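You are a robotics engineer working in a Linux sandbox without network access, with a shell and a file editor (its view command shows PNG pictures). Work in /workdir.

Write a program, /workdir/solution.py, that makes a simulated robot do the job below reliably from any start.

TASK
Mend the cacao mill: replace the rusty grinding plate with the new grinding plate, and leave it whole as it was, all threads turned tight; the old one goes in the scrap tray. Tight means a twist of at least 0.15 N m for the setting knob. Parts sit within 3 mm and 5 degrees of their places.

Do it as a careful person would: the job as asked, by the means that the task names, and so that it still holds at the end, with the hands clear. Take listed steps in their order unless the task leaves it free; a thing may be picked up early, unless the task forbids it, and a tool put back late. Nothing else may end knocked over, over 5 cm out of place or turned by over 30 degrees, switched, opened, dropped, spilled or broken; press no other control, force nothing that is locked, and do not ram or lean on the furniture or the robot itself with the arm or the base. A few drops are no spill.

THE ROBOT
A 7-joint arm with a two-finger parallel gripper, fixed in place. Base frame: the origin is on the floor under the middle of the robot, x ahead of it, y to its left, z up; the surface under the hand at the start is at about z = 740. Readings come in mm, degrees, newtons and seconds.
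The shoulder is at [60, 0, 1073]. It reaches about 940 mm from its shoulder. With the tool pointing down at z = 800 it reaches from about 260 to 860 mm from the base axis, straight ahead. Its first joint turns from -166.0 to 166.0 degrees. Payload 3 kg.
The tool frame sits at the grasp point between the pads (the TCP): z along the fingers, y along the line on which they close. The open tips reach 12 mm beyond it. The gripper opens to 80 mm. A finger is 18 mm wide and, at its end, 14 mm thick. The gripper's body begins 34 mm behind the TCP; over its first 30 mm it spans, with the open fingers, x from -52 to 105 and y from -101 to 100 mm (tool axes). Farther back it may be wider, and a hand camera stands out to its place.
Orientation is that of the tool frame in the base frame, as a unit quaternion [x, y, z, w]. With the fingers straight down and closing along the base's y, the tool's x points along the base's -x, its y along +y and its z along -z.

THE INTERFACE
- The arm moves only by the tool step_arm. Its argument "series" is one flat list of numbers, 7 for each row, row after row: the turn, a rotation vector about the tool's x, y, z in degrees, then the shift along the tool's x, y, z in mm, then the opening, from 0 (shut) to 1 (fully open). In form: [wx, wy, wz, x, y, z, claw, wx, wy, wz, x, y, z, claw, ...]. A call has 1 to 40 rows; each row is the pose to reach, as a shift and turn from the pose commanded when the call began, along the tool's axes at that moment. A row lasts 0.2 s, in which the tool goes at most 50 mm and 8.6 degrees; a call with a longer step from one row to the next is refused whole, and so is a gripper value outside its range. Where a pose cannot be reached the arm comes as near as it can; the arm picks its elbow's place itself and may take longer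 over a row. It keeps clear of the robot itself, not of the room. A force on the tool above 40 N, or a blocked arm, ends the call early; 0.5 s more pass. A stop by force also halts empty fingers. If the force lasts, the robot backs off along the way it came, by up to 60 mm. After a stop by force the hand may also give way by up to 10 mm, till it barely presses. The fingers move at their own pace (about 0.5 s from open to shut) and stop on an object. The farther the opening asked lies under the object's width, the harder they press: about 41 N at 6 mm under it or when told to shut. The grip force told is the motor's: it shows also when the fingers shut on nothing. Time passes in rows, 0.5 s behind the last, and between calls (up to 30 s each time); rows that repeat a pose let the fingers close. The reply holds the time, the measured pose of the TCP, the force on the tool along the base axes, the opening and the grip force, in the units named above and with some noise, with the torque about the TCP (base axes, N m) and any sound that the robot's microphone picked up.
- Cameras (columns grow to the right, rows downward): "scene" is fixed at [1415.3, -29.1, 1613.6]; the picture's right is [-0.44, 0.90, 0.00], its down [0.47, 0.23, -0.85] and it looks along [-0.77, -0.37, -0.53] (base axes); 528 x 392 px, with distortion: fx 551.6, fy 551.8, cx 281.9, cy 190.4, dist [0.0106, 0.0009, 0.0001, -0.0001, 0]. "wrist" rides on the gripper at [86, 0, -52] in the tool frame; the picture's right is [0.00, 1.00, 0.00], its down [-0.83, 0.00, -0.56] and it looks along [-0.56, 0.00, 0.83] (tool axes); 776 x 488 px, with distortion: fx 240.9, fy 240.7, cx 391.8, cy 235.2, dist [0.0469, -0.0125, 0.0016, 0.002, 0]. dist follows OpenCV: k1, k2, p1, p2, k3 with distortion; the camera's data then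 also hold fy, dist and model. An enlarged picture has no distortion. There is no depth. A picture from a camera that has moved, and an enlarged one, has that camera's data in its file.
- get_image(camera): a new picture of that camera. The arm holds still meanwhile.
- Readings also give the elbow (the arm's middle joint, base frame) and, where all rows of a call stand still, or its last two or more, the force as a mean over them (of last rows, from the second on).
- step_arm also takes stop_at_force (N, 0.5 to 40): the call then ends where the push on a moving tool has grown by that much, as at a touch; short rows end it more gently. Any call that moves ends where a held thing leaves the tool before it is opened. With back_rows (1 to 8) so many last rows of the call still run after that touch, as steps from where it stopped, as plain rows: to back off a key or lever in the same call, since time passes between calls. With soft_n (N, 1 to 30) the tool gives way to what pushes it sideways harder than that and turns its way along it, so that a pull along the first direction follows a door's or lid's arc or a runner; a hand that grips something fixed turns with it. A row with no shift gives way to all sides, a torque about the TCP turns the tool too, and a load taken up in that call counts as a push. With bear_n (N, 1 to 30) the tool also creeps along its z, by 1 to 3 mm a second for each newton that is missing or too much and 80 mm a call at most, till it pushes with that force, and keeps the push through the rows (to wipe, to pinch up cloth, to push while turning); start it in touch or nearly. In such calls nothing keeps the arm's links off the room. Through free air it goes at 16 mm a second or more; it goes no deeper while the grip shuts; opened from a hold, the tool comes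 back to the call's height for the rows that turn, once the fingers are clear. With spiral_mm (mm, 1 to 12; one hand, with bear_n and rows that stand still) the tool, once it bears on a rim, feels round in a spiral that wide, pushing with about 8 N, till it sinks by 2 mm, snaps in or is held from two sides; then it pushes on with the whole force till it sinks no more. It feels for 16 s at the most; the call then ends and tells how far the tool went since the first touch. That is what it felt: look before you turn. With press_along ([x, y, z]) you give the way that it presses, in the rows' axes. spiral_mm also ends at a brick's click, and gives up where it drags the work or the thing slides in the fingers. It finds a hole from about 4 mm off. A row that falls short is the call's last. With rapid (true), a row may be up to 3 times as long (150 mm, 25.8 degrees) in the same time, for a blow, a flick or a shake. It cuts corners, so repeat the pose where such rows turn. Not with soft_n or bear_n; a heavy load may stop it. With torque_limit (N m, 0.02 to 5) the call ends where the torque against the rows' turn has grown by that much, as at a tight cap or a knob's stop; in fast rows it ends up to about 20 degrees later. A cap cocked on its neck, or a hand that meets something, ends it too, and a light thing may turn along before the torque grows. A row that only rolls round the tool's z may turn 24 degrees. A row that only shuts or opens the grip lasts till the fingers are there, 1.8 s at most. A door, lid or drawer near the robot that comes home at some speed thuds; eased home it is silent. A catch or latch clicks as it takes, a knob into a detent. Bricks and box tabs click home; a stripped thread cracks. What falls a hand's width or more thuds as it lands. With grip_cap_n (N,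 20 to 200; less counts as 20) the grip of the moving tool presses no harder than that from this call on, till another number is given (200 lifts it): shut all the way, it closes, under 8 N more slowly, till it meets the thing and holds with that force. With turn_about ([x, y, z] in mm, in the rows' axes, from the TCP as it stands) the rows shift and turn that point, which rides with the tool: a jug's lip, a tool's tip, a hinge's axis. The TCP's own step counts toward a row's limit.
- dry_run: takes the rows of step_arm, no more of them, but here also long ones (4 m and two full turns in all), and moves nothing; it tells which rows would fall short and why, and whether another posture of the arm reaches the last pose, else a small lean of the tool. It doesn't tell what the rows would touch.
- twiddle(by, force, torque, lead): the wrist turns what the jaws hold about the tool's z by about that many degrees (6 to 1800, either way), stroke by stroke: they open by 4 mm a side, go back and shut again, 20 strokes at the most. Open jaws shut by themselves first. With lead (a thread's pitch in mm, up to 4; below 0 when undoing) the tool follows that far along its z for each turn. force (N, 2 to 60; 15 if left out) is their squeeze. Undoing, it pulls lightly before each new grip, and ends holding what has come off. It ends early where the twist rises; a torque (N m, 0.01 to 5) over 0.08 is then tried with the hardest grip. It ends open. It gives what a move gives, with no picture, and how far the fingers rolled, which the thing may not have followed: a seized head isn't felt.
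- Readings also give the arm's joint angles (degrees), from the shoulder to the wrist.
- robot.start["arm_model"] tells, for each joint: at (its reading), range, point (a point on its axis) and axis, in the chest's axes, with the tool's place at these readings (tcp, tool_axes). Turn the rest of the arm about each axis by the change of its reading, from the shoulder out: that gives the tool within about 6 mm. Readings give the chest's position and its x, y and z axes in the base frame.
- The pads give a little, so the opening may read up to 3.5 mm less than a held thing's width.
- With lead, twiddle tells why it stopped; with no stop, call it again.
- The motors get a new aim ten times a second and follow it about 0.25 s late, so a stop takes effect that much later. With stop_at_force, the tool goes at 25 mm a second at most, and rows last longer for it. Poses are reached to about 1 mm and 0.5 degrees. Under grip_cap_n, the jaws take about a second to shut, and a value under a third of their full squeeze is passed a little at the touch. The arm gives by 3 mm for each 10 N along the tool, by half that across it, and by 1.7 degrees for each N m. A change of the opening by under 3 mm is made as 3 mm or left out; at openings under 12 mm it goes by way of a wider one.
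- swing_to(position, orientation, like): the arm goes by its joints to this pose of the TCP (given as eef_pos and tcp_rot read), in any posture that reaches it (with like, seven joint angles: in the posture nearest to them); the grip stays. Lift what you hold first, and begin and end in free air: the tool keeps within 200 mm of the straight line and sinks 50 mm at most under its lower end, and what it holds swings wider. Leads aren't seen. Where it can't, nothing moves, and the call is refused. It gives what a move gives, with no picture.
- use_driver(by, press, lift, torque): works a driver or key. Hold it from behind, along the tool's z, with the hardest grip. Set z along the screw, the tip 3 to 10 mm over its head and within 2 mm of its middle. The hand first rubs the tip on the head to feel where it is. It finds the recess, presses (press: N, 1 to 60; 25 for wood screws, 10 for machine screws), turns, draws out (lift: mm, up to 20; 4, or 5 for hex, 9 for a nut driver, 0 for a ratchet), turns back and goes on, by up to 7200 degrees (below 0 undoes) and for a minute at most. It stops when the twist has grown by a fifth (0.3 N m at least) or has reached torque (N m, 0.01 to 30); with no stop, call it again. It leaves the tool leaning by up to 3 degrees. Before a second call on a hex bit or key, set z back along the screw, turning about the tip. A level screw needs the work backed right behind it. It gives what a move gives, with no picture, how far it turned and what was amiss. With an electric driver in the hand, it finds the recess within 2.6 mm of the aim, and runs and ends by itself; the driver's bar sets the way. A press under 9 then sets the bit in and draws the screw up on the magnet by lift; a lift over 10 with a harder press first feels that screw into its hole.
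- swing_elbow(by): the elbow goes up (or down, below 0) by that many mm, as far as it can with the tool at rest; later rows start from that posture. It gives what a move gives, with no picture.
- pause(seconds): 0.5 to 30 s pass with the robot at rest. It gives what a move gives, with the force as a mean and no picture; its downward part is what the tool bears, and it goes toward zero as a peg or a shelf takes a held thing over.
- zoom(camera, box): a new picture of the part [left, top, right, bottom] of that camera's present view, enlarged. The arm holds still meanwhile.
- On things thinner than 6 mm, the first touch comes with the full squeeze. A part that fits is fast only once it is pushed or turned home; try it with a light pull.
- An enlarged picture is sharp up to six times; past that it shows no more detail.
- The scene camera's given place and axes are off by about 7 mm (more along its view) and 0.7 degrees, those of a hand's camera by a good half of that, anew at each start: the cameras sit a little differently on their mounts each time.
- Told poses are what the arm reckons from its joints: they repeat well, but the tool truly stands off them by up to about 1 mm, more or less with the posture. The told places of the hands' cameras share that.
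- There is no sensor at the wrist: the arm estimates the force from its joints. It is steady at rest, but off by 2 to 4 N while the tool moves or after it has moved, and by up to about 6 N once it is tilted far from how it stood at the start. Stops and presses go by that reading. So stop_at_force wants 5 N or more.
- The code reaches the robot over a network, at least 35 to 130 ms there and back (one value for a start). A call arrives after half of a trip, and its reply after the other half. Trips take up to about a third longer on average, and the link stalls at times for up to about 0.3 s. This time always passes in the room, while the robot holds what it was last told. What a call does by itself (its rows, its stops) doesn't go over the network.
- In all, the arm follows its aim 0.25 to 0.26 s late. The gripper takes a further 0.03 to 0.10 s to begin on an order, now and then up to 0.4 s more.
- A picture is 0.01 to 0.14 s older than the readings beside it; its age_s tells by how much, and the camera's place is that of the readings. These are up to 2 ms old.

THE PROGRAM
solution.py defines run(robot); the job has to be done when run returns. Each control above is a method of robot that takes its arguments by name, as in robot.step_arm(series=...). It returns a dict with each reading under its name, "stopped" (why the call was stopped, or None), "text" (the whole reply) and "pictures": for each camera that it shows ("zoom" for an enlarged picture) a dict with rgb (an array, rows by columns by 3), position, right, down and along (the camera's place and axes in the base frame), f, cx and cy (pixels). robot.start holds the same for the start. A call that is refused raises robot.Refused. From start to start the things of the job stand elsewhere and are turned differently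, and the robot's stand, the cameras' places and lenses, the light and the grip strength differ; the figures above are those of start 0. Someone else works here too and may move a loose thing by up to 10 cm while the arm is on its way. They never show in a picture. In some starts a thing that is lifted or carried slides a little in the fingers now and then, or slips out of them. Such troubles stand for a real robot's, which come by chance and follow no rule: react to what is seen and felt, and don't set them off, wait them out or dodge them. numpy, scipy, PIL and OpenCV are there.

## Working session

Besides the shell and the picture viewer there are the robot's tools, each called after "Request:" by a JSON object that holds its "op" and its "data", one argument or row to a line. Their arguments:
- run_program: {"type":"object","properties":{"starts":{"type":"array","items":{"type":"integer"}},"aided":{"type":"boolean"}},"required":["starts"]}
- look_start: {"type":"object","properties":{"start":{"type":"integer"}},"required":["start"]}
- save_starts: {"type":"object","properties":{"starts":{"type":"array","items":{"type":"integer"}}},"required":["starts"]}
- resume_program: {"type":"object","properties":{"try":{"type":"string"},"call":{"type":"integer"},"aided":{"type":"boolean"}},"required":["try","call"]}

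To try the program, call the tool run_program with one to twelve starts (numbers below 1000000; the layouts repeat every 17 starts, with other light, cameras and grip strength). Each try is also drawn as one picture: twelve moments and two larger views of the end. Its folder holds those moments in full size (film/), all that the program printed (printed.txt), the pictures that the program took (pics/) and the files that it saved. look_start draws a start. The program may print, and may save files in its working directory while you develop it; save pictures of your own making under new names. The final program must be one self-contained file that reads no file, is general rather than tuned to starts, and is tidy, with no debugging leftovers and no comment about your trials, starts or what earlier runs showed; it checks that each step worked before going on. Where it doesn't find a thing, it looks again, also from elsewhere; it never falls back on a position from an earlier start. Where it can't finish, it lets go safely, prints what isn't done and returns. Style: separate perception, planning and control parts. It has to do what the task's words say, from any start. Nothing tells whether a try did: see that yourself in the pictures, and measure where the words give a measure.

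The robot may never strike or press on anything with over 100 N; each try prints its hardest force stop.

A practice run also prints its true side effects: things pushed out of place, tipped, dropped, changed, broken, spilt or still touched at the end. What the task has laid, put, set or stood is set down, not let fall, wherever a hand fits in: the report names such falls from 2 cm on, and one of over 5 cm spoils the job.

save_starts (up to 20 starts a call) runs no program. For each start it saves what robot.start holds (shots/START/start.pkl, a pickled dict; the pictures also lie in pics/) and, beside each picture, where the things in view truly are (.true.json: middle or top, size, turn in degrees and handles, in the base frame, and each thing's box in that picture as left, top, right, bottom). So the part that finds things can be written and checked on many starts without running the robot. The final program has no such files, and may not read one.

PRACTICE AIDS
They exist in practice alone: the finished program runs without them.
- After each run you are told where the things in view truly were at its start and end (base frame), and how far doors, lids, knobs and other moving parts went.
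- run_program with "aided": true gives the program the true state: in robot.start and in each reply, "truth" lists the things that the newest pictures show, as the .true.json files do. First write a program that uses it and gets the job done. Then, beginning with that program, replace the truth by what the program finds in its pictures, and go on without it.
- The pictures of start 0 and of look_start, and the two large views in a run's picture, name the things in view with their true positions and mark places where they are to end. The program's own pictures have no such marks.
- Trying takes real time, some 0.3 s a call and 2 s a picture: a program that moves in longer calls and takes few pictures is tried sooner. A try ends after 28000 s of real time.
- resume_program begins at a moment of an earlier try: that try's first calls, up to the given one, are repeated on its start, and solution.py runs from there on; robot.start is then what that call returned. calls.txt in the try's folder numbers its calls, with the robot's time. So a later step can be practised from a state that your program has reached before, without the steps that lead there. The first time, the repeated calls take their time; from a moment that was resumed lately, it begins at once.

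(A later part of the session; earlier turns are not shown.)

Request:
{"op": "run_program", "data": {
  "starts": [638,639,640,641,642,643,644,645,646,647,648,649]
}}

```text
start 638: the program ran to its end; ended at 894 s after 399 calls; force stops 0; side effects: none; picture: runs/084_start638/film.png
truly, at the start (base frame, mm): grinding plate middle [687.0, -93.0, 760.0], turned 46.0 degrees; mill runner middle [793.0, 133.0, 851.0], turned -135.0 degrees; copper hopper middle [793.0, 133.0, 850.0], turned -135.0 degrees; mill crank middle [765.0, 105.0, 898.0], turned -135.0 degrees; setting knob middle [793.0, 133.0, 905.0], turned -135.0 degrees; rusty grinding plate middle [793.0, 133.0, 806.0], turned -135.0 degrees; scrap top [567.0, -37.0, 756.0], turned -135.0 degrees
truly, at the end (base frame, mm): grinding plate middle [794.0, 133.0, 806.0], turned 45.0 degrees; mill runner middle [793.0, 133.0, 851.0], turned -133.0 degrees; copper hopper middle [793.0, 132.0, 850.0], turned -133.0 degrees; mill crank middle [766.0, 105.0, 899.0], turned -135.0 degrees; setting knob middle [793.0, 133.0, 904.0], turned -104.0 degrees; rusty grinding plate middle [578.0, -27.0, 764.0], turned -170.0 degrees; scrap top [567.0, -37.0, 756.0], turned -135.0 degrees; cacao mill stand middle [793.0, 133.0, 830.0], turned -135.0 degrees; cacao mill work board middle [765.0, 161.0, 746.0], turned -135.0 degrees; leaflet middle [998.0, -9.0, 873.0], turned -137.0 degrees; scrap tray middle [567.0, -37.0, 762.0], turned -135.0 degrees
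Done: find the mill, the tray and the new plate
Done: unscrew the setting knob
Done: take off the crank
Done: take off the runner and hopper
Done: put the rusty plate in the scrap tray
Done: fit the new plate
Done: fit the runner and hopper
Done: fit the crank
Done: screw the setting knob tight
Done: see that the rusty plate is still in the tray

start 639: the program ran to its end; ended at 807 s after 367 calls; force stops 0; side effects: none; picture: runs/084_start639/film.png
truly, at the start (base frame, mm): grinding plate middle [650.0, 174.0, 760.0], turned 161.0 degrees; mill runner middle [717.0, 305.0, 851.0], turned -90.0 degrees; copper hopper middle [717.0, 305.0, 850.0], turned -90.0 degrees; mill crank middle [717.0, 265.0, 898.0], turned -90.0 degrees; setting knob middle [717.0, 305.0, 905.0], turned -90.0 degrees; rusty grinding plate middle [717.0, 305.0, 806.0], turned -90.0 degrees; scrap top [764.0, 140.0, 756.0], turned 86.0 degrees; cacao mill work board middle [677.0, 305.0, 746.0], turned -90.0 degrees; cacao mill stand middle [717.0, 305.0, 830.0], turned -90.0 degrees
truly, at the end (base frame, mm): grinding plate middle [717.0, 305.0, 806.0], turned -180.0 degrees; mill runner middle [717.0, 305.0, 851.0], turned -88.0 degrees; copper hopper middle [716.0, 306.0, 850.0], turned -88.0 degrees; mill crank middle [717.0, 266.0, 899.0], turned -90.0 degrees; setting knob middle [717.0, 305.0, 904.0], turned 82.0 degrees; rusty grinding plate middle [763.0, 125.0, 764.0], turned 70.0 degrees; scrap top [764.0, 140.0, 756.0], turned 86.0 degrees; cacao mill stand middle [717.0, 305.0, 830.0], turned -90.0 degrees; cacao mill work board middle [677.0, 305.0, 746.0], turned -90.0 degrees; scrap tray middle [764.0, 140.0, 762.0], turned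 86.0 degrees
Done: find the mill, the tray and the new plate
Done: unscrew the setting knob
Done: take off the crank
Done: take off the runner and hopper
Done: put the rusty plate in the scrap tray
Done: fit the new plate
Done: fit the runner and hopper
Done: fit the crank
Done: screw the setting knob tight
Done: see that the rusty plate is still in the tray

start 640: the program ran to its end; ended at 837 s after 370 calls; force stops 0; side effects: none; picture: runs/084_start640/film.png
truly, at the start (base frame, mm): grinding plate middle [469.0, -568.0, 760.0], turned -136.0 degrees; mill runner middle [705.0, -467.0, 851.0], turned 180.0 degrees; copper hopper middle [705.0, -467.0, 850.0], turned 180.0 degrees; mill crank middle [665.0, -467.0, 898.0], turned -180.0 degrees; setting knob middle [705.0, -467.0, 905.0], turned -180.0 degrees; rusty grinding plate middle [705.0, -467.0, 806.0], turned 180.0 degrees; scrap top [425.0, -427.0, 756.0], turned -180.0 degrees; folded teal t-shirt middle [132.0, -413.0, 771.0], turned -179.0 degrees; folded white t-shirt middle [135.0, -411.0, 750.0], turned 179.0 degrees
truly, at the end (base frame, mm): grinding plate middle [703.0, -469.0, 806.0], turned -92.0 degrees; mill runner middle [702.0, -469.0, 851.0], turned -180.0 degrees; copper hopper middle [702.0, -469.0, 850.0], turned -180.0 degrees; mill crank middle [663.0, -468.0, 899.0], turned 178.0 degrees; setting knob middle [702.0, -469.0, 904.0], turned 149.0 degrees; rusty grinding plate middle [425.0, -444.0, 764.0], turned 20.0 degrees; scrap top [425.0, -427.0, 756.0], turned -180.0 degrees; cacao mill stand middle [702.0, -469.0, 830.0], turned 178.0 degrees; cacao mill work board middle [705.0, -427.0, 746.0], turned 180.0 degrees; scrap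 tray middle [425.0, -427.0, 762.0], turned -180.0 degrees; leaflet middle [702.0, -780.0, 873.0], turned 168.0 degrees
Done: find the mill, the tray and the new plate
Done: unscrew the setting knob
Done: take off the crank
Done: take off the runner and hopper
Done: put the rusty plate in the scrap tray
Done: fit the new plate
Done: fit the runner and hopper
Done: fit the crank
Done: screw the setting knob tight
Done: see that the rusty plate is still in the tray

start 641: the program ran to its end; ended at 847 s after 379 calls; force stops 0; side effects: none; picture: runs/084_start641/film.png
truly, at the start (base frame, mm): grinding plate middle [136.0, 629.0, 760.0], turned 111.0 degrees; mill runner middle [8.0, 723.0, 851.0], turned -45.0 degrees; copper hopper middle [8.0, 723.0, 850.0], turned -45.0 degrees; mill crank middle [37.0, 694.0, 898.0], turned -45.0 degrees; setting knob middle [8.0, 723.0, 905.0], turned -45.0 degrees; rusty grinding plate middle [8.0, 723.0, 806.0], turned -45.0 degrees; scrap top [178.0, 496.0, 756.0], turned -45.0 degrees
truly, at the end (base frame, mm): grinding plate middle [8.0, 723.0, 806.0], turned 135.0 degrees; mill runner middle [9.0, 722.0, 851.0], turned -44.0 degrees; copper hopper middle [8.0, 722.0, 850.0], turned -44.0 degrees; mill crank middle [36.0, 694.0, 899.0], turned -46.0 degrees; setting knob middle [8.0, 723.0, 904.0], turned -28.0 degrees; rusty grinding plate middle [188.0, 508.0, 764.0], turned -20.0 degrees; scrap top [178.0, 497.0, 756.0], turned -45.0 degrees; cacao mill stand middle [8.0, 723.0, 830.0], turned -45.0 degrees; cacao mill work board middle [-20.0, 694.0, 746.0], turned -45.0 degrees
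Done: find the mill, the tray and the new plate
Done: unscrew the setting knob
Done: take off the crank
Done: take off the runner and hopper
Done: put the rusty plate in the scrap tray
Done: fit the new plate
Done: fit the runner and hopper
Done: fit the crank
Done: screw the setting knob tight
Done: see that the rusty plate is still in the tray

start 642: the program ran to its end; ended at 841 s after 374 calls; force stops 0; side effects: none; picture: runs/084_start642/film.png
truly, at the start (base frame, mm): grinding plate middle [438.0, -428.0, 760.0], turned -122.0 degrees; mill runner middle [605.0, -467.0, 851.0], turned -180.0 degrees; copper hopper middle [605.0, -467.0, 850.0], turned -180.0 degrees; mill crank middle [565.0, -467.0, 898.0], turned -180.0 degrees; setting knob middle [605.0, -467.0, 905.0], turned -180.0 degrees; rusty grinding plate middle [605.0, -467.0, 806.0], turned -180.0 degrees; scrap top [415.0, -580.0, 756.0], turned -151.0 degrees
truly, at the end (base frame, mm): grinding plate middle [605.0, -466.0, 806.0], turned 0.0 degrees; mill runner middle [605.0, -466.0, 851.0], turned -179.0 degrees; copper hopper middle [605.0, -466.0, 850.0], turned -179.0 degrees; mill crank middle [565.0, -466.0, 899.0], turned 179.0 degrees; setting knob middle [605.0, -466.0, 904.0], turned -148.0 degrees; rusty grinding plate middle [429.0, -572.0, 764.0], turned -170.0 degrees; scrap top [415.0, -580.0, 756.0], turned -151.0 degrees; cacao mill stand middle [605.0, -466.0, 830.0], turned -180.0 degrees; cacao mill work board middle [605.0, -427.0, 746.0], turned -180.0 degrees; scrap tray middle [415.0, -580.0, 762.0], turned -151.0 degrees
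Done: find the mill, the tray and the new plate
Done: unscrew the setting knob
Done: take off the crank
Done: take off the runner and hopper
Done: put the rusty plate in the scrap tray
Done: fit the new plate
Done: fit the runner and hopper
Done: fit the crank
Done: screw the setting knob tight
Done: see that the rusty plate is still in the tray

start 643: the program ran to its end; ended at 1163 s after 548 calls; force stops 0; side effects: none; picture: runs/084_start643/film.png
truly, at the start (base frame, mm): grinding plate middle [766.0, -83.0, 757.0], turned 50.0 degrees; mill runner middle [758.0, 98.0, 851.0], turned -135.0 degrees; copper hopper middle [758.0, 98.0, 850.0], turned -135.0 degrees; mill crank middle [730.0, 69.0, 898.0], turned -135.0 degrees; setting knob middle [758.0, 98.0, 905.0], turned -135.0 degrees; rusty grinding plate middle [758.0, 98.0, 806.0], turned -135.0 degrees; scrap top [532.0, -72.0, 756.0], turned -135.0 degrees
truly, at the end (base frame, mm): grinding plate middle [758.0, 98.0, 806.0], turned 44.0 degrees; mill runner middle [758.0, 98.0, 851.0], turned -133.0 degrees; copper hopper middle [758.0, 98.0, 850.0], turned -133.0 degrees; mill crank middle [731.0, 71.0, 899.0], turned -135.0 degrees; setting knob middle [758.0, 98.0, 904.0], turned 72.0 degrees; rusty grinding plate middle [543.0, -60.0, 764.0], turned 180.0 degrees; scrap top [532.0, -72.0, 756.0], turned -135.0 degrees; cacao mill stand middle [758.0, 98.0, 830.0], turned -135.0 degrees; cacao mill work board middle [730.0, 126.0, 746.0], turned -135.0 degrees; leaflet middle [884.0, -184.0, 873.0], turned -131.0 degrees
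Done: find the mill, the tray and the new plate
Done: unscrew the setting knob
Done: take off the crank
Done: take off the runner and hopper
Done: put the rusty plate in the scrap tray
Done: fit the new plate
Done: fit the runner and hopper
Done: fit the crank
Setback: the setting knob slipped out of the fingers
Setback: no free place for the setting knob
Setback: no free place for the setting knob
Setback: no free place for the setting knob
Setback: no free place for the setting knob
Setback: no free place for the setting knob
Setback: the setting knob needs a new grip
Done: screw the setting knob tight
Done: see that the rusty plate is still in the tray

start 644: the program ran to its end; ended at 731 s after 282 calls; force stops 0; side effects: km nut on the floor; picture: runs/084_start644/film.png
truly, at the start (base frame, mm): grinding plate middle [570.0, -486.0, 760.0], turned 84.0 degrees; mill runner middle [705.0, -467.0, 851.0], turned 180.0 degrees; copper hopper middle [705.0, -467.0, 850.0], turned -180.0 degrees; mill crank middle [665.0, -467.0, 898.0], turned 180.0 degrees; setting knob middle [705.0, -467.0, 905.0], turned -180.0 degrees; rusty grinding plate middle [705.0, -467.0, 806.0], turned 180.0 degrees; scrap top [425.0, -427.0, 756.0], turned -180.0 degrees
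truly, at the end (base frame, mm): grinding plate middle [570.0, -486.0, 760.0], turned 84.0 degrees; mill runner middle [705.0, -467.0, 851.0], turned -180.0 degrees; copper hopper middle [705.0, -467.0, 850.0], turned -180.0 degrees; mill crank middle [664.0, -467.0, 897.0], turned -180.0 degrees; rusty grinding plate middle [705.0, -467.0, 806.0], turned -180.0 degrees; scrap top [425.0, -427.0, 756.0], turned -180.0 degrees; scrap tray middle [425.0, -427.0, 762.0], turned -180.0 degrees; yellow t-shirt middle [149.0, -660.0, 768.0], its own corners (two of the hem, then the upper outer ends) [[167.0, -597.0, 742.0], [80.0, -626.0, 742.0], [53.0, -656.0, 741.0], [231.0, -616.0, 741.0]], the middle of its top edge [128.0, -760.0, 742.0], 20% lying open; leaflet middle [651.0, -744.0, 873.0], turned 175.0 degrees; folded teal t-shirt middle [132.0, -413.0, 771.0], turned -179.0 degrees; folded white t-shirt middle [135.0, -411.0, 750.0], turned 179.0 degrees; cacao mill stand middle [705.0, -467.0, 830.0], turned -180.0 degrees; cacao mill work board middle [705.0, -427.0, 746.0], turned -180.0 degrees
Done: find the mill, the tray and the new plate
Setback: the setting knob slipped out of the fingers
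Setback: no clear way to take the setting knob
Setback: no clear way to take the setting knob
Setback: no clear way to take the setting knob
Setback: no clear way to take the setting knob
Setback: no clear way to take the setting knob
Setback: no clear way to take the setting knob
Setback: no clear way to take the setting knob
Stopped: too many setbacks
Not done: unscrew the setting knob; take off the crank; take off the runner and hopper; put the rusty plate in the scrap tray; fit the new plate; fit the runner and hopper; fit the crank; screw the setting knob tight; see that the rusty plate is still in the tray

start 645: the program ran to its end; ended at 837 s after 361 calls; force stops 0; side effects: none; picture: runs/084_start645/film.png
truly, at the start (base frame, mm): grinding plate middle [783.0, -74.0, 760.0], turned -179.0 degrees; mill runner middle [829.0, 98.0, 851.0], turned -135.0 degrees; copper hopper middle [829.0, 98.0, 850.0], turned -135.0 degrees; mill crank middle [800.0, 69.0, 898.0], turned -135.0 degrees; setting knob middle [829.0, 98.0, 905.0], turned -135.0 degrees; rusty grinding plate middle [829.0, 98.0, 806.0], turned -135.0 degrees; scrap top [602.0, -72.0, 756.0], turned -135.0 degrees; scrap tray middle [602.0, -72.0, 762.0], turned -135.0 degrees
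truly, at the end (base frame, mm): grinding plate middle [828.0, 97.0, 806.0], turned -135.0 degrees; mill runner middle [828.0, 97.0, 851.0], turned -133.0 degrees; copper hopper middle [829.0, 97.0, 850.0], turned -133.0 degrees; mill crank middle [801.0, 69.0, 899.0], turned -135.0 degrees; setting knob middle [829.0, 98.0, 904.0], turned -93.0 degrees; rusty grinding plate middle [614.0, -61.0, 764.0], turned 170.0 degrees; scrap top [602.0, -72.0, 756.0], turned -135.0 degrees; cacao mill stand middle [829.0, 98.0, 830.0], turned -135.0 degrees; cacao mill work board middle [800.0, 126.0, 746.0], turned -135.0 degrees; leaflet middle [977.0, -164.0, 873.0], turned -123.0 degrees; scrap tray middle [602.0, -72.0, 762.0], turned -135.0 degrees
Done: find the mill, the tray and the new plate
Done: unscrew the setting knob
Done: take off the crank
Done: take off the runner and hopper
Done: put the rusty plate in the scrap tray
Done: fit the new plate
Done: fit the runner and hopper
Done: fit the crank
Done: screw the setting knob tight
Done: see that the rusty plate is still in the tray

start 646: the program ran to its end; ended at 849 s after 382 calls; force stops 0; side effects: none; picture: runs/084_start646/film.png
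truly, at the start (base frame, mm): grinding plate middle [469.0, -557.0, 760.0], turned -30.0 degrees; mill runner middle [605.0, -467.0, 851.0], turned 180.0 degrees; copper hopper middle [605.0, -467.0, 850.0], turned 180.0 degrees; mill crank middle [565.0, -467.0, 898.0], turned 180.0 degrees; setting knob middle [605.0, -467.0, 905.0], turned -180.0 degrees; rusty grinding plate middle [605.0, -467.0, 806.0], turned 180.0 degrees; scrap top [325.0, -427.0, 756.0], turned -180.0 degrees
truly, at the end (base frame, mm): grinding plate middle [606.0, -466.0, 806.0], turned 0.0 degrees; mill runner middle [605.0, -466.0, 851.0], turned -179.0 degrees; copper hopper middle [606.0, -466.0, 850.0], turned -179.0 degrees; mill crank middle [566.0, -466.0, 899.0], turned 179.0 degrees; setting knob middle [605.0, -467.0, 904.0], turned -175.0 degrees; rusty grinding plate middle [342.0, -427.0, 764.0], turned 140.0 degrees; scrap top [325.0, -427.0, 756.0], turned 180.0 degrees; cacao mill stand middle [605.0, -467.0, 830.0], turned 180.0 degrees; cacao mill work board middle [605.0, -427.0, 746.0], turned -180.0 degrees
Done: find the mill, the tray and the new plate
Done: unscrew the setting knob
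Done: take off the crank
Done: take off the runner and hopper
Done: put the rusty plate in the scrap tray
Done: fit the new plate
Done: fit the runner and hopper
Done: fit the crank
Done: screw the setting knob tight
Done: see that the rusty plate is still in the tray

start 647: the program ran to its end; ended at 959 s after 434 calls; force stops 0; side effects: none; picture: runs/084_start647/film.png
truly, at the start (base frame, mm): grinding plate middle [638.0, 185.0, 755.0], turned -44.0 degrees; mill runner middle [783.0, 95.0, 851.0], turned 90.0 degrees; copper hopper middle [783.0, 95.0, 850.0], turned 90.0 degrees; mill crank middle [783.0, 135.0, 898.0], turned 90.0 degrees; setting knob middle [783.0, 95.0, 905.0], turned 90.0 degrees; rusty grinding plate middle [783.0, 95.0, 806.0], turned 90.0 degrees; scrap top [823.0, 375.0, 756.0], turned 90.0 degrees; leaflet middle [469.0, 210.0, 873.0], turned 91.0 degrees
truly, at the end (base frame, mm): grinding plate middle [782.0, 94.0, 806.0], turned -90.0 degrees; mill runner middle [783.0, 95.0, 851.0], turned 92.0 degrees; copper hopper middle [783.0, 95.0, 850.0], turned 92.0 degrees; mill crank middle [783.0, 134.0, 899.0], turned 90.0 degrees; setting knob middle [783.0, 95.0, 904.0], turned 78.0 degrees; rusty grinding plate middle [809.0, 374.0, 764.0], turned -140.0 degrees; scrap top [823.0, 375.0, 756.0], turned 90.0 degrees; cacao mill stand middle [783.0, 95.0, 830.0], turned 90.0 degrees; cacao mill work board middle [823.0, 95.0, 746.0], turned 90.0 degrees; leaflet middle [469.0, 210.0, 873.0], turned 91.0 degrees
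Done: find the mill, the tray and the new plate
Done: unscrew the setting knob
Done: take off the crank
Done: take off the runner and hopper
Setback: the rusty plate needs a new grip to reach the tray
Done: put the rusty plate in the scrap tray
Done: fit the new plate
Done: fit the runner and hopper
Done: fit the crank
Done: screw the setting knob tight
Done: see that the rusty plate is still in the tray

start 648: the program ran to its end; ended at 843 s after 361 calls; force stops 0; side effects: none; picture: runs/084_start648/film.png
truly, at the start (base frame, mm): grinding plate middle [706.0, 236.0, 760.0], turned -25.0 degrees; mill runner middle [645.0, 369.0, 851.0], turned -45.0 degrees; copper hopper middle [645.0, 369.0, 850.0], turned -45.0 degrees; mill crank middle [673.0, 341.0, 898.0], turned -45.0 degrees; setting knob middle [645.0, 369.0, 905.0], turned -45.0 degrees; rusty grinding plate middle [645.0, 369.0, 806.0], turned -45.0 degrees; scrap top [815.0, 143.0, 756.0], turned -45.0 degrees
truly, at the end (base frame, mm): grinding plate middle [645.0, 370.0, 806.0], turned 45.0 degrees; mill runner middle [645.0, 370.0, 851.0], turned -43.0 degrees; copper hopper middle [645.0, 370.0, 850.0], turned -44.0 degrees; mill crank middle [672.0, 343.0, 899.0], turned -45.0 degrees; setting knob middle [645.0, 369.0, 904.0], turned 86.0 degrees; rusty grinding plate middle [804.0, 155.0, 764.0], turned -40.0 degrees; scrap top [815.0, 143.0, 756.0], turned -45.0 degrees; cacao mill stand middle [645.0, 369.0, 830.0], turned -45.0 degrees; cacao mill work board middle [617.0, 341.0, 746.0], turned -45.0 degrees; leaflet middle [861.0, 552.0, 873.0], turned -38.0 degrees
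Done: find the mill, the tray and the new plate
Done: unscrew the setting knob
Done: take off the crank
Done: take off the runner and hopper
Setback: the rusty plate slipped out of the fingers
Done: put the rusty plate in the scrap tray
Done: fit the new plate
Done: fit the runner and hopper
Done: fit the crank
Done: screw the setting knob tight
Done: see that the rusty plate is still in the tray

start 649: the program ran to its end; ended at 818 s after 375 calls; force stops 0; side effects: none; picture: runs/084_start649/film.png
truly, at the start (base frame, mm): grinding plate middle [693.0, 25.0, 760.0], turned 136.0 degrees; mill runner middle [793.0, 133.0, 851.0], turned -135.0 degrees; copper hopper middle [793.0, 133.0, 850.0], turned -135.0 degrees; mill crank middle [765.0, 105.0, 898.0], turned -135.0 degrees; setting knob middle [793.0, 133.0, 905.0], turned -135.0 degrees; rusty grinding plate middle [793.0, 133.0, 806.0], turned -135.0 degrees; scrap top [567.0, -37.0, 756.0], turned -135.0 degrees; scrap tray middle [567.0, -37.0, 762.0], turned -135.0 degrees
truly, at the end (base frame, mm): grinding plate middle [793.0, 134.0, 806.0], turned 135.0 degrees; mill runner middle [794.0, 134.0, 851.0], turned -133.0 degrees; copper hopper middle [794.0, 134.0, 850.0], turned -133.0 degrees; mill crank middle [766.0, 106.0, 899.0], turned -135.0 degrees; setting knob middle [793.0, 133.0, 904.0], turned -103.0 degrees; rusty grinding plate middle [579.0, -25.0, 764.0], turned 160.0 degrees; scrap top [567.0, -37.0, 756.0], turned -135.0 degrees; cacao mill stand middle [793.0, 133.0, 830.0], turned -135.0 degrees; cacao mill work board middle [765.0, 161.0, 746.0], turned -135.0 degrees; leaflet middle [899.0, -109.0, 873.0], turned -136.0 degrees
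Done: find the mill, the tray and the new plate
Done: unscrew the setting knob
Done: take off the crank
Done: take off the runner and hopper
Done: put the rusty plate in the scrap tray
Done: fit the new plate
Done: fit the runner and hopper
Done: fit the crank
Done: screw the setting knob tight
Done: see that the rusty plate is still in the tray
```

```bash
cd /workdir; md5sum solution.py; grep -n twiddle runs/084_start644/calls.txt | tail -2; sed -n 100,150p runs/084_start644/calls.txt | tr '\n' ';'; echo; ls runs/084_start644/pics | tr '\n' ' ' | cut -c1-2500
```

```text
bb99069b8c4aa54f56961a5c3cc3057b  solution.py
97:97 301.3 s twiddle
108:108 322.2 s twiddle
100 305.6 s step_arm;101 307.2 s step_arm;102 307.2 s zoom;103 308.4 s step_arm;104 309.3 s step_arm;105 310.3 s step_arm;106 311.3 s step_arm;107 312.2 s step_arm;108 322.2 s twiddle;109 323.6 s step_arm;110 325.8 s step_arm;111 325.9 s zoom;112 328.4 s step_arm;113 330.2 s step_arm;114 331.2 s step_arm;115 331.2 s get_image;116 331.4 s zoom;117 331.6 s zoom;118 331.8 s zoom;119 332.0 s zoom;120 332.3 s zoom;121 339.9 s zoom;122 347.1 s zoom;123 354.9 s zoom;124 364.9 s step_arm;125 366.9 s step_arm;126 367.0 s get_image;127 367.2 s zoom;128 367.4 s zoom;129 367.7 s zoom;130 367.9 s zoom;131 368.2 s zoom;132 374.6 s zoom;133 382.2 s zoom;134 389.3 s zoom;135 401.4 s step_arm;136 401.5 s get_image;137 401.7 s zoom;138 401.9 s zoom;139 402.1 s zoom;140 402.4 s zoom;141 402.8 s zoom;142 409.6 s zoom;143 417.6 s zoom;144 425.3 s zoom;145 439.3 s step_arm;146 442.4 s step_arm;147 442.5 s get_image;148 442.7 s zoom;149 443.0 s zoom;150 443.2 s zoom;
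000_scene.json 000_scene.png 000_wrist.json 000_wrist.png 001_scene.json 001_scene.png 004_wrist.json 004_wrist.png 005_zoom.json 005_zoom.png 008_wrist.json 008_wrist.png 009_zoom.json 009_zoom.png 012_wrist.json 012_wrist.png 013_zoom.json 013_zoom.png 015_wrist.json 015_wrist.png 016_zoom.json 016_zoom.png 019_wrist.json 019_wrist.png 020_zoom.json 020_zoom.png 024_wrist.json 024_wrist.png 025_wrist.json 025_wrist.png 027_zoom.json 027_zoom.png 028_wrist.json 028_wrist.png 030_zoom.json 030_zoom.png 031_zoom.json 031_zoom.png 032_zoom.json 032_zoom.png 033_zoom.json 033_zoom.png 034_wrist.json 034_wrist.png 035_zoom.json 035_zoom.png 038_zoom.json 038_zoom.png 047_zoom.json 047_zoom.png 053_zoom.json 053_zoom.png 063_zoom.json 063_zoom.png 076_zoom.json 076_zoom.png 089_zoom.json 089_zoom.png 102_zoom.json 102_zoom.png 110_zoom.json 110_zoom.png 122_zoom.json 122_zoom.png 132_zoom.json 132_zoom.png 136_wrist.json 136_wrist.png 137_zoom.json 137_zoom.png 138_zoom.json 138_zoom.png 139_zoom.json 139_zoom.png 140_zoom.json 140_zoom.png 141_zoom.json 141_zoom.png 142_zoom.json 142_zoom.png 144_zoom.json 144_zoom.png 145_zoom.json 145_zoom.png 149_wrist.json 149_wrist.png 150_zoom.json 150_zoom.png 151_zoom.json 151_zoom.png 152_zoom.json 152_zoom.png 153_zoom.json 153_zoom.png 154_zoom.json 154_zoom.png 155_zoom.json 155_zoom.png 156_zoom.json 156_zoom.png 157_zoom.json 157_zoom.png 160_wrist.json 160_wrist.png 161_zoom.json 161_zoom.png 162_zoom.json 162_zoom.png 163_zoom.json 163_zoom.png 164_zoom.json 164_zoom.png 165_zoom.json 165_zoom.png 166_zoom.json 166_zoom.png 167_zoom.json 167_zoom.png 169_zoom.json 169_zoom.png 173_wrist.json 173_wrist.png 174_zoom.json 174_zoom.png 175_zoom.json 175_zoom.png 176_zoom.json 176_zoom.png 177_zoom.json 177_zoom.png 178_zoom.json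 178_zoom.png 179_zoom.json 179_zoom.png 181_zoom.json 181_zoom.png 183_wrist.json 183_wrist.png 184_zoom.json 184_zoom.png 185_zoom.json 185_zoom.png 186_zoom.json 186_zoom.png 187_zoom.json 187_zoom.png 188_zoom.json 188_zoom.png 189_zoom.json 189_zoom.png 191_zoom.json 191_zoom.png 192_zoom.json 192_zoom.png 195_wrist.json 195_wrist.png 196_zoom.json 196_zoom.png 197_zoom.json 197_zoom.png 198_zoom.json 198_zoom.png 199_zoom.json 199_zoom.png 200_zoom.json 200_zoom.png 201_zoom.json 201_zoom.png 203_zoom.json 203_zoom.png 204_zoom.json 204_zoom.png 209_wrist.json 209_wrist.png 210_zoom.json 210_zoom.png 211_zoom.json 211_zoom.png 212_zoom.json 212_zoom.png 213_zoom.json 213_zoom.png 214_z
```

View /workdir/runs/084_start644/film.png

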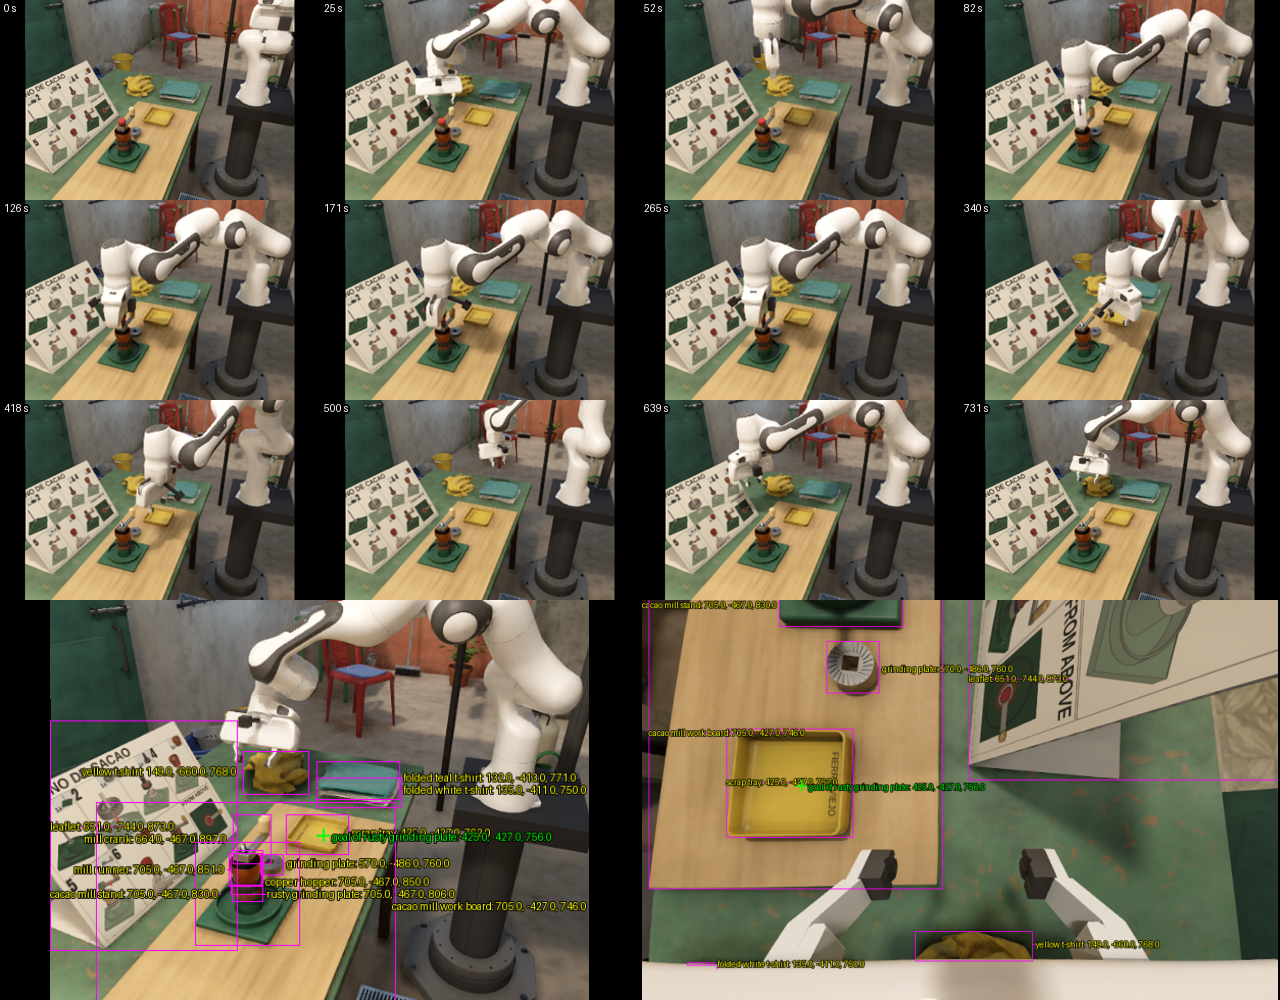

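```bash
cd /workdir; md5sum solution.py; wc -l solution.py dev/src/*.py; ls runs | tail -30; diff -r dev/src dev/src_082 && echo same
```

```text
bb99069b8c4aa54f56961a5c3cc3057b  solution.py
  2260 solution.py
   241 dev/src/00_head.py
   300 dev/src/10_things.py
   559 dev/src/20_perception.py
   452 dev/src/30_planning.py
   121 dev/src/40_control.py
   587 dev/src/50_task.py
  4520 total
081_start1950
081_start1984
081_start2035
081_start2086
081_start335
082_start1712
082_start1793
082_start624
082_start629
082_start630
082_start631
082_start632
082_start633
082_start634
082_start635
082_start636
082_start637
083_start634
084_start638
084_start639
084_start640
084_start641
084_start642
084_start643
084_start644
084_start645
084_start646
084_start647
084_start648
084_start649
same
```

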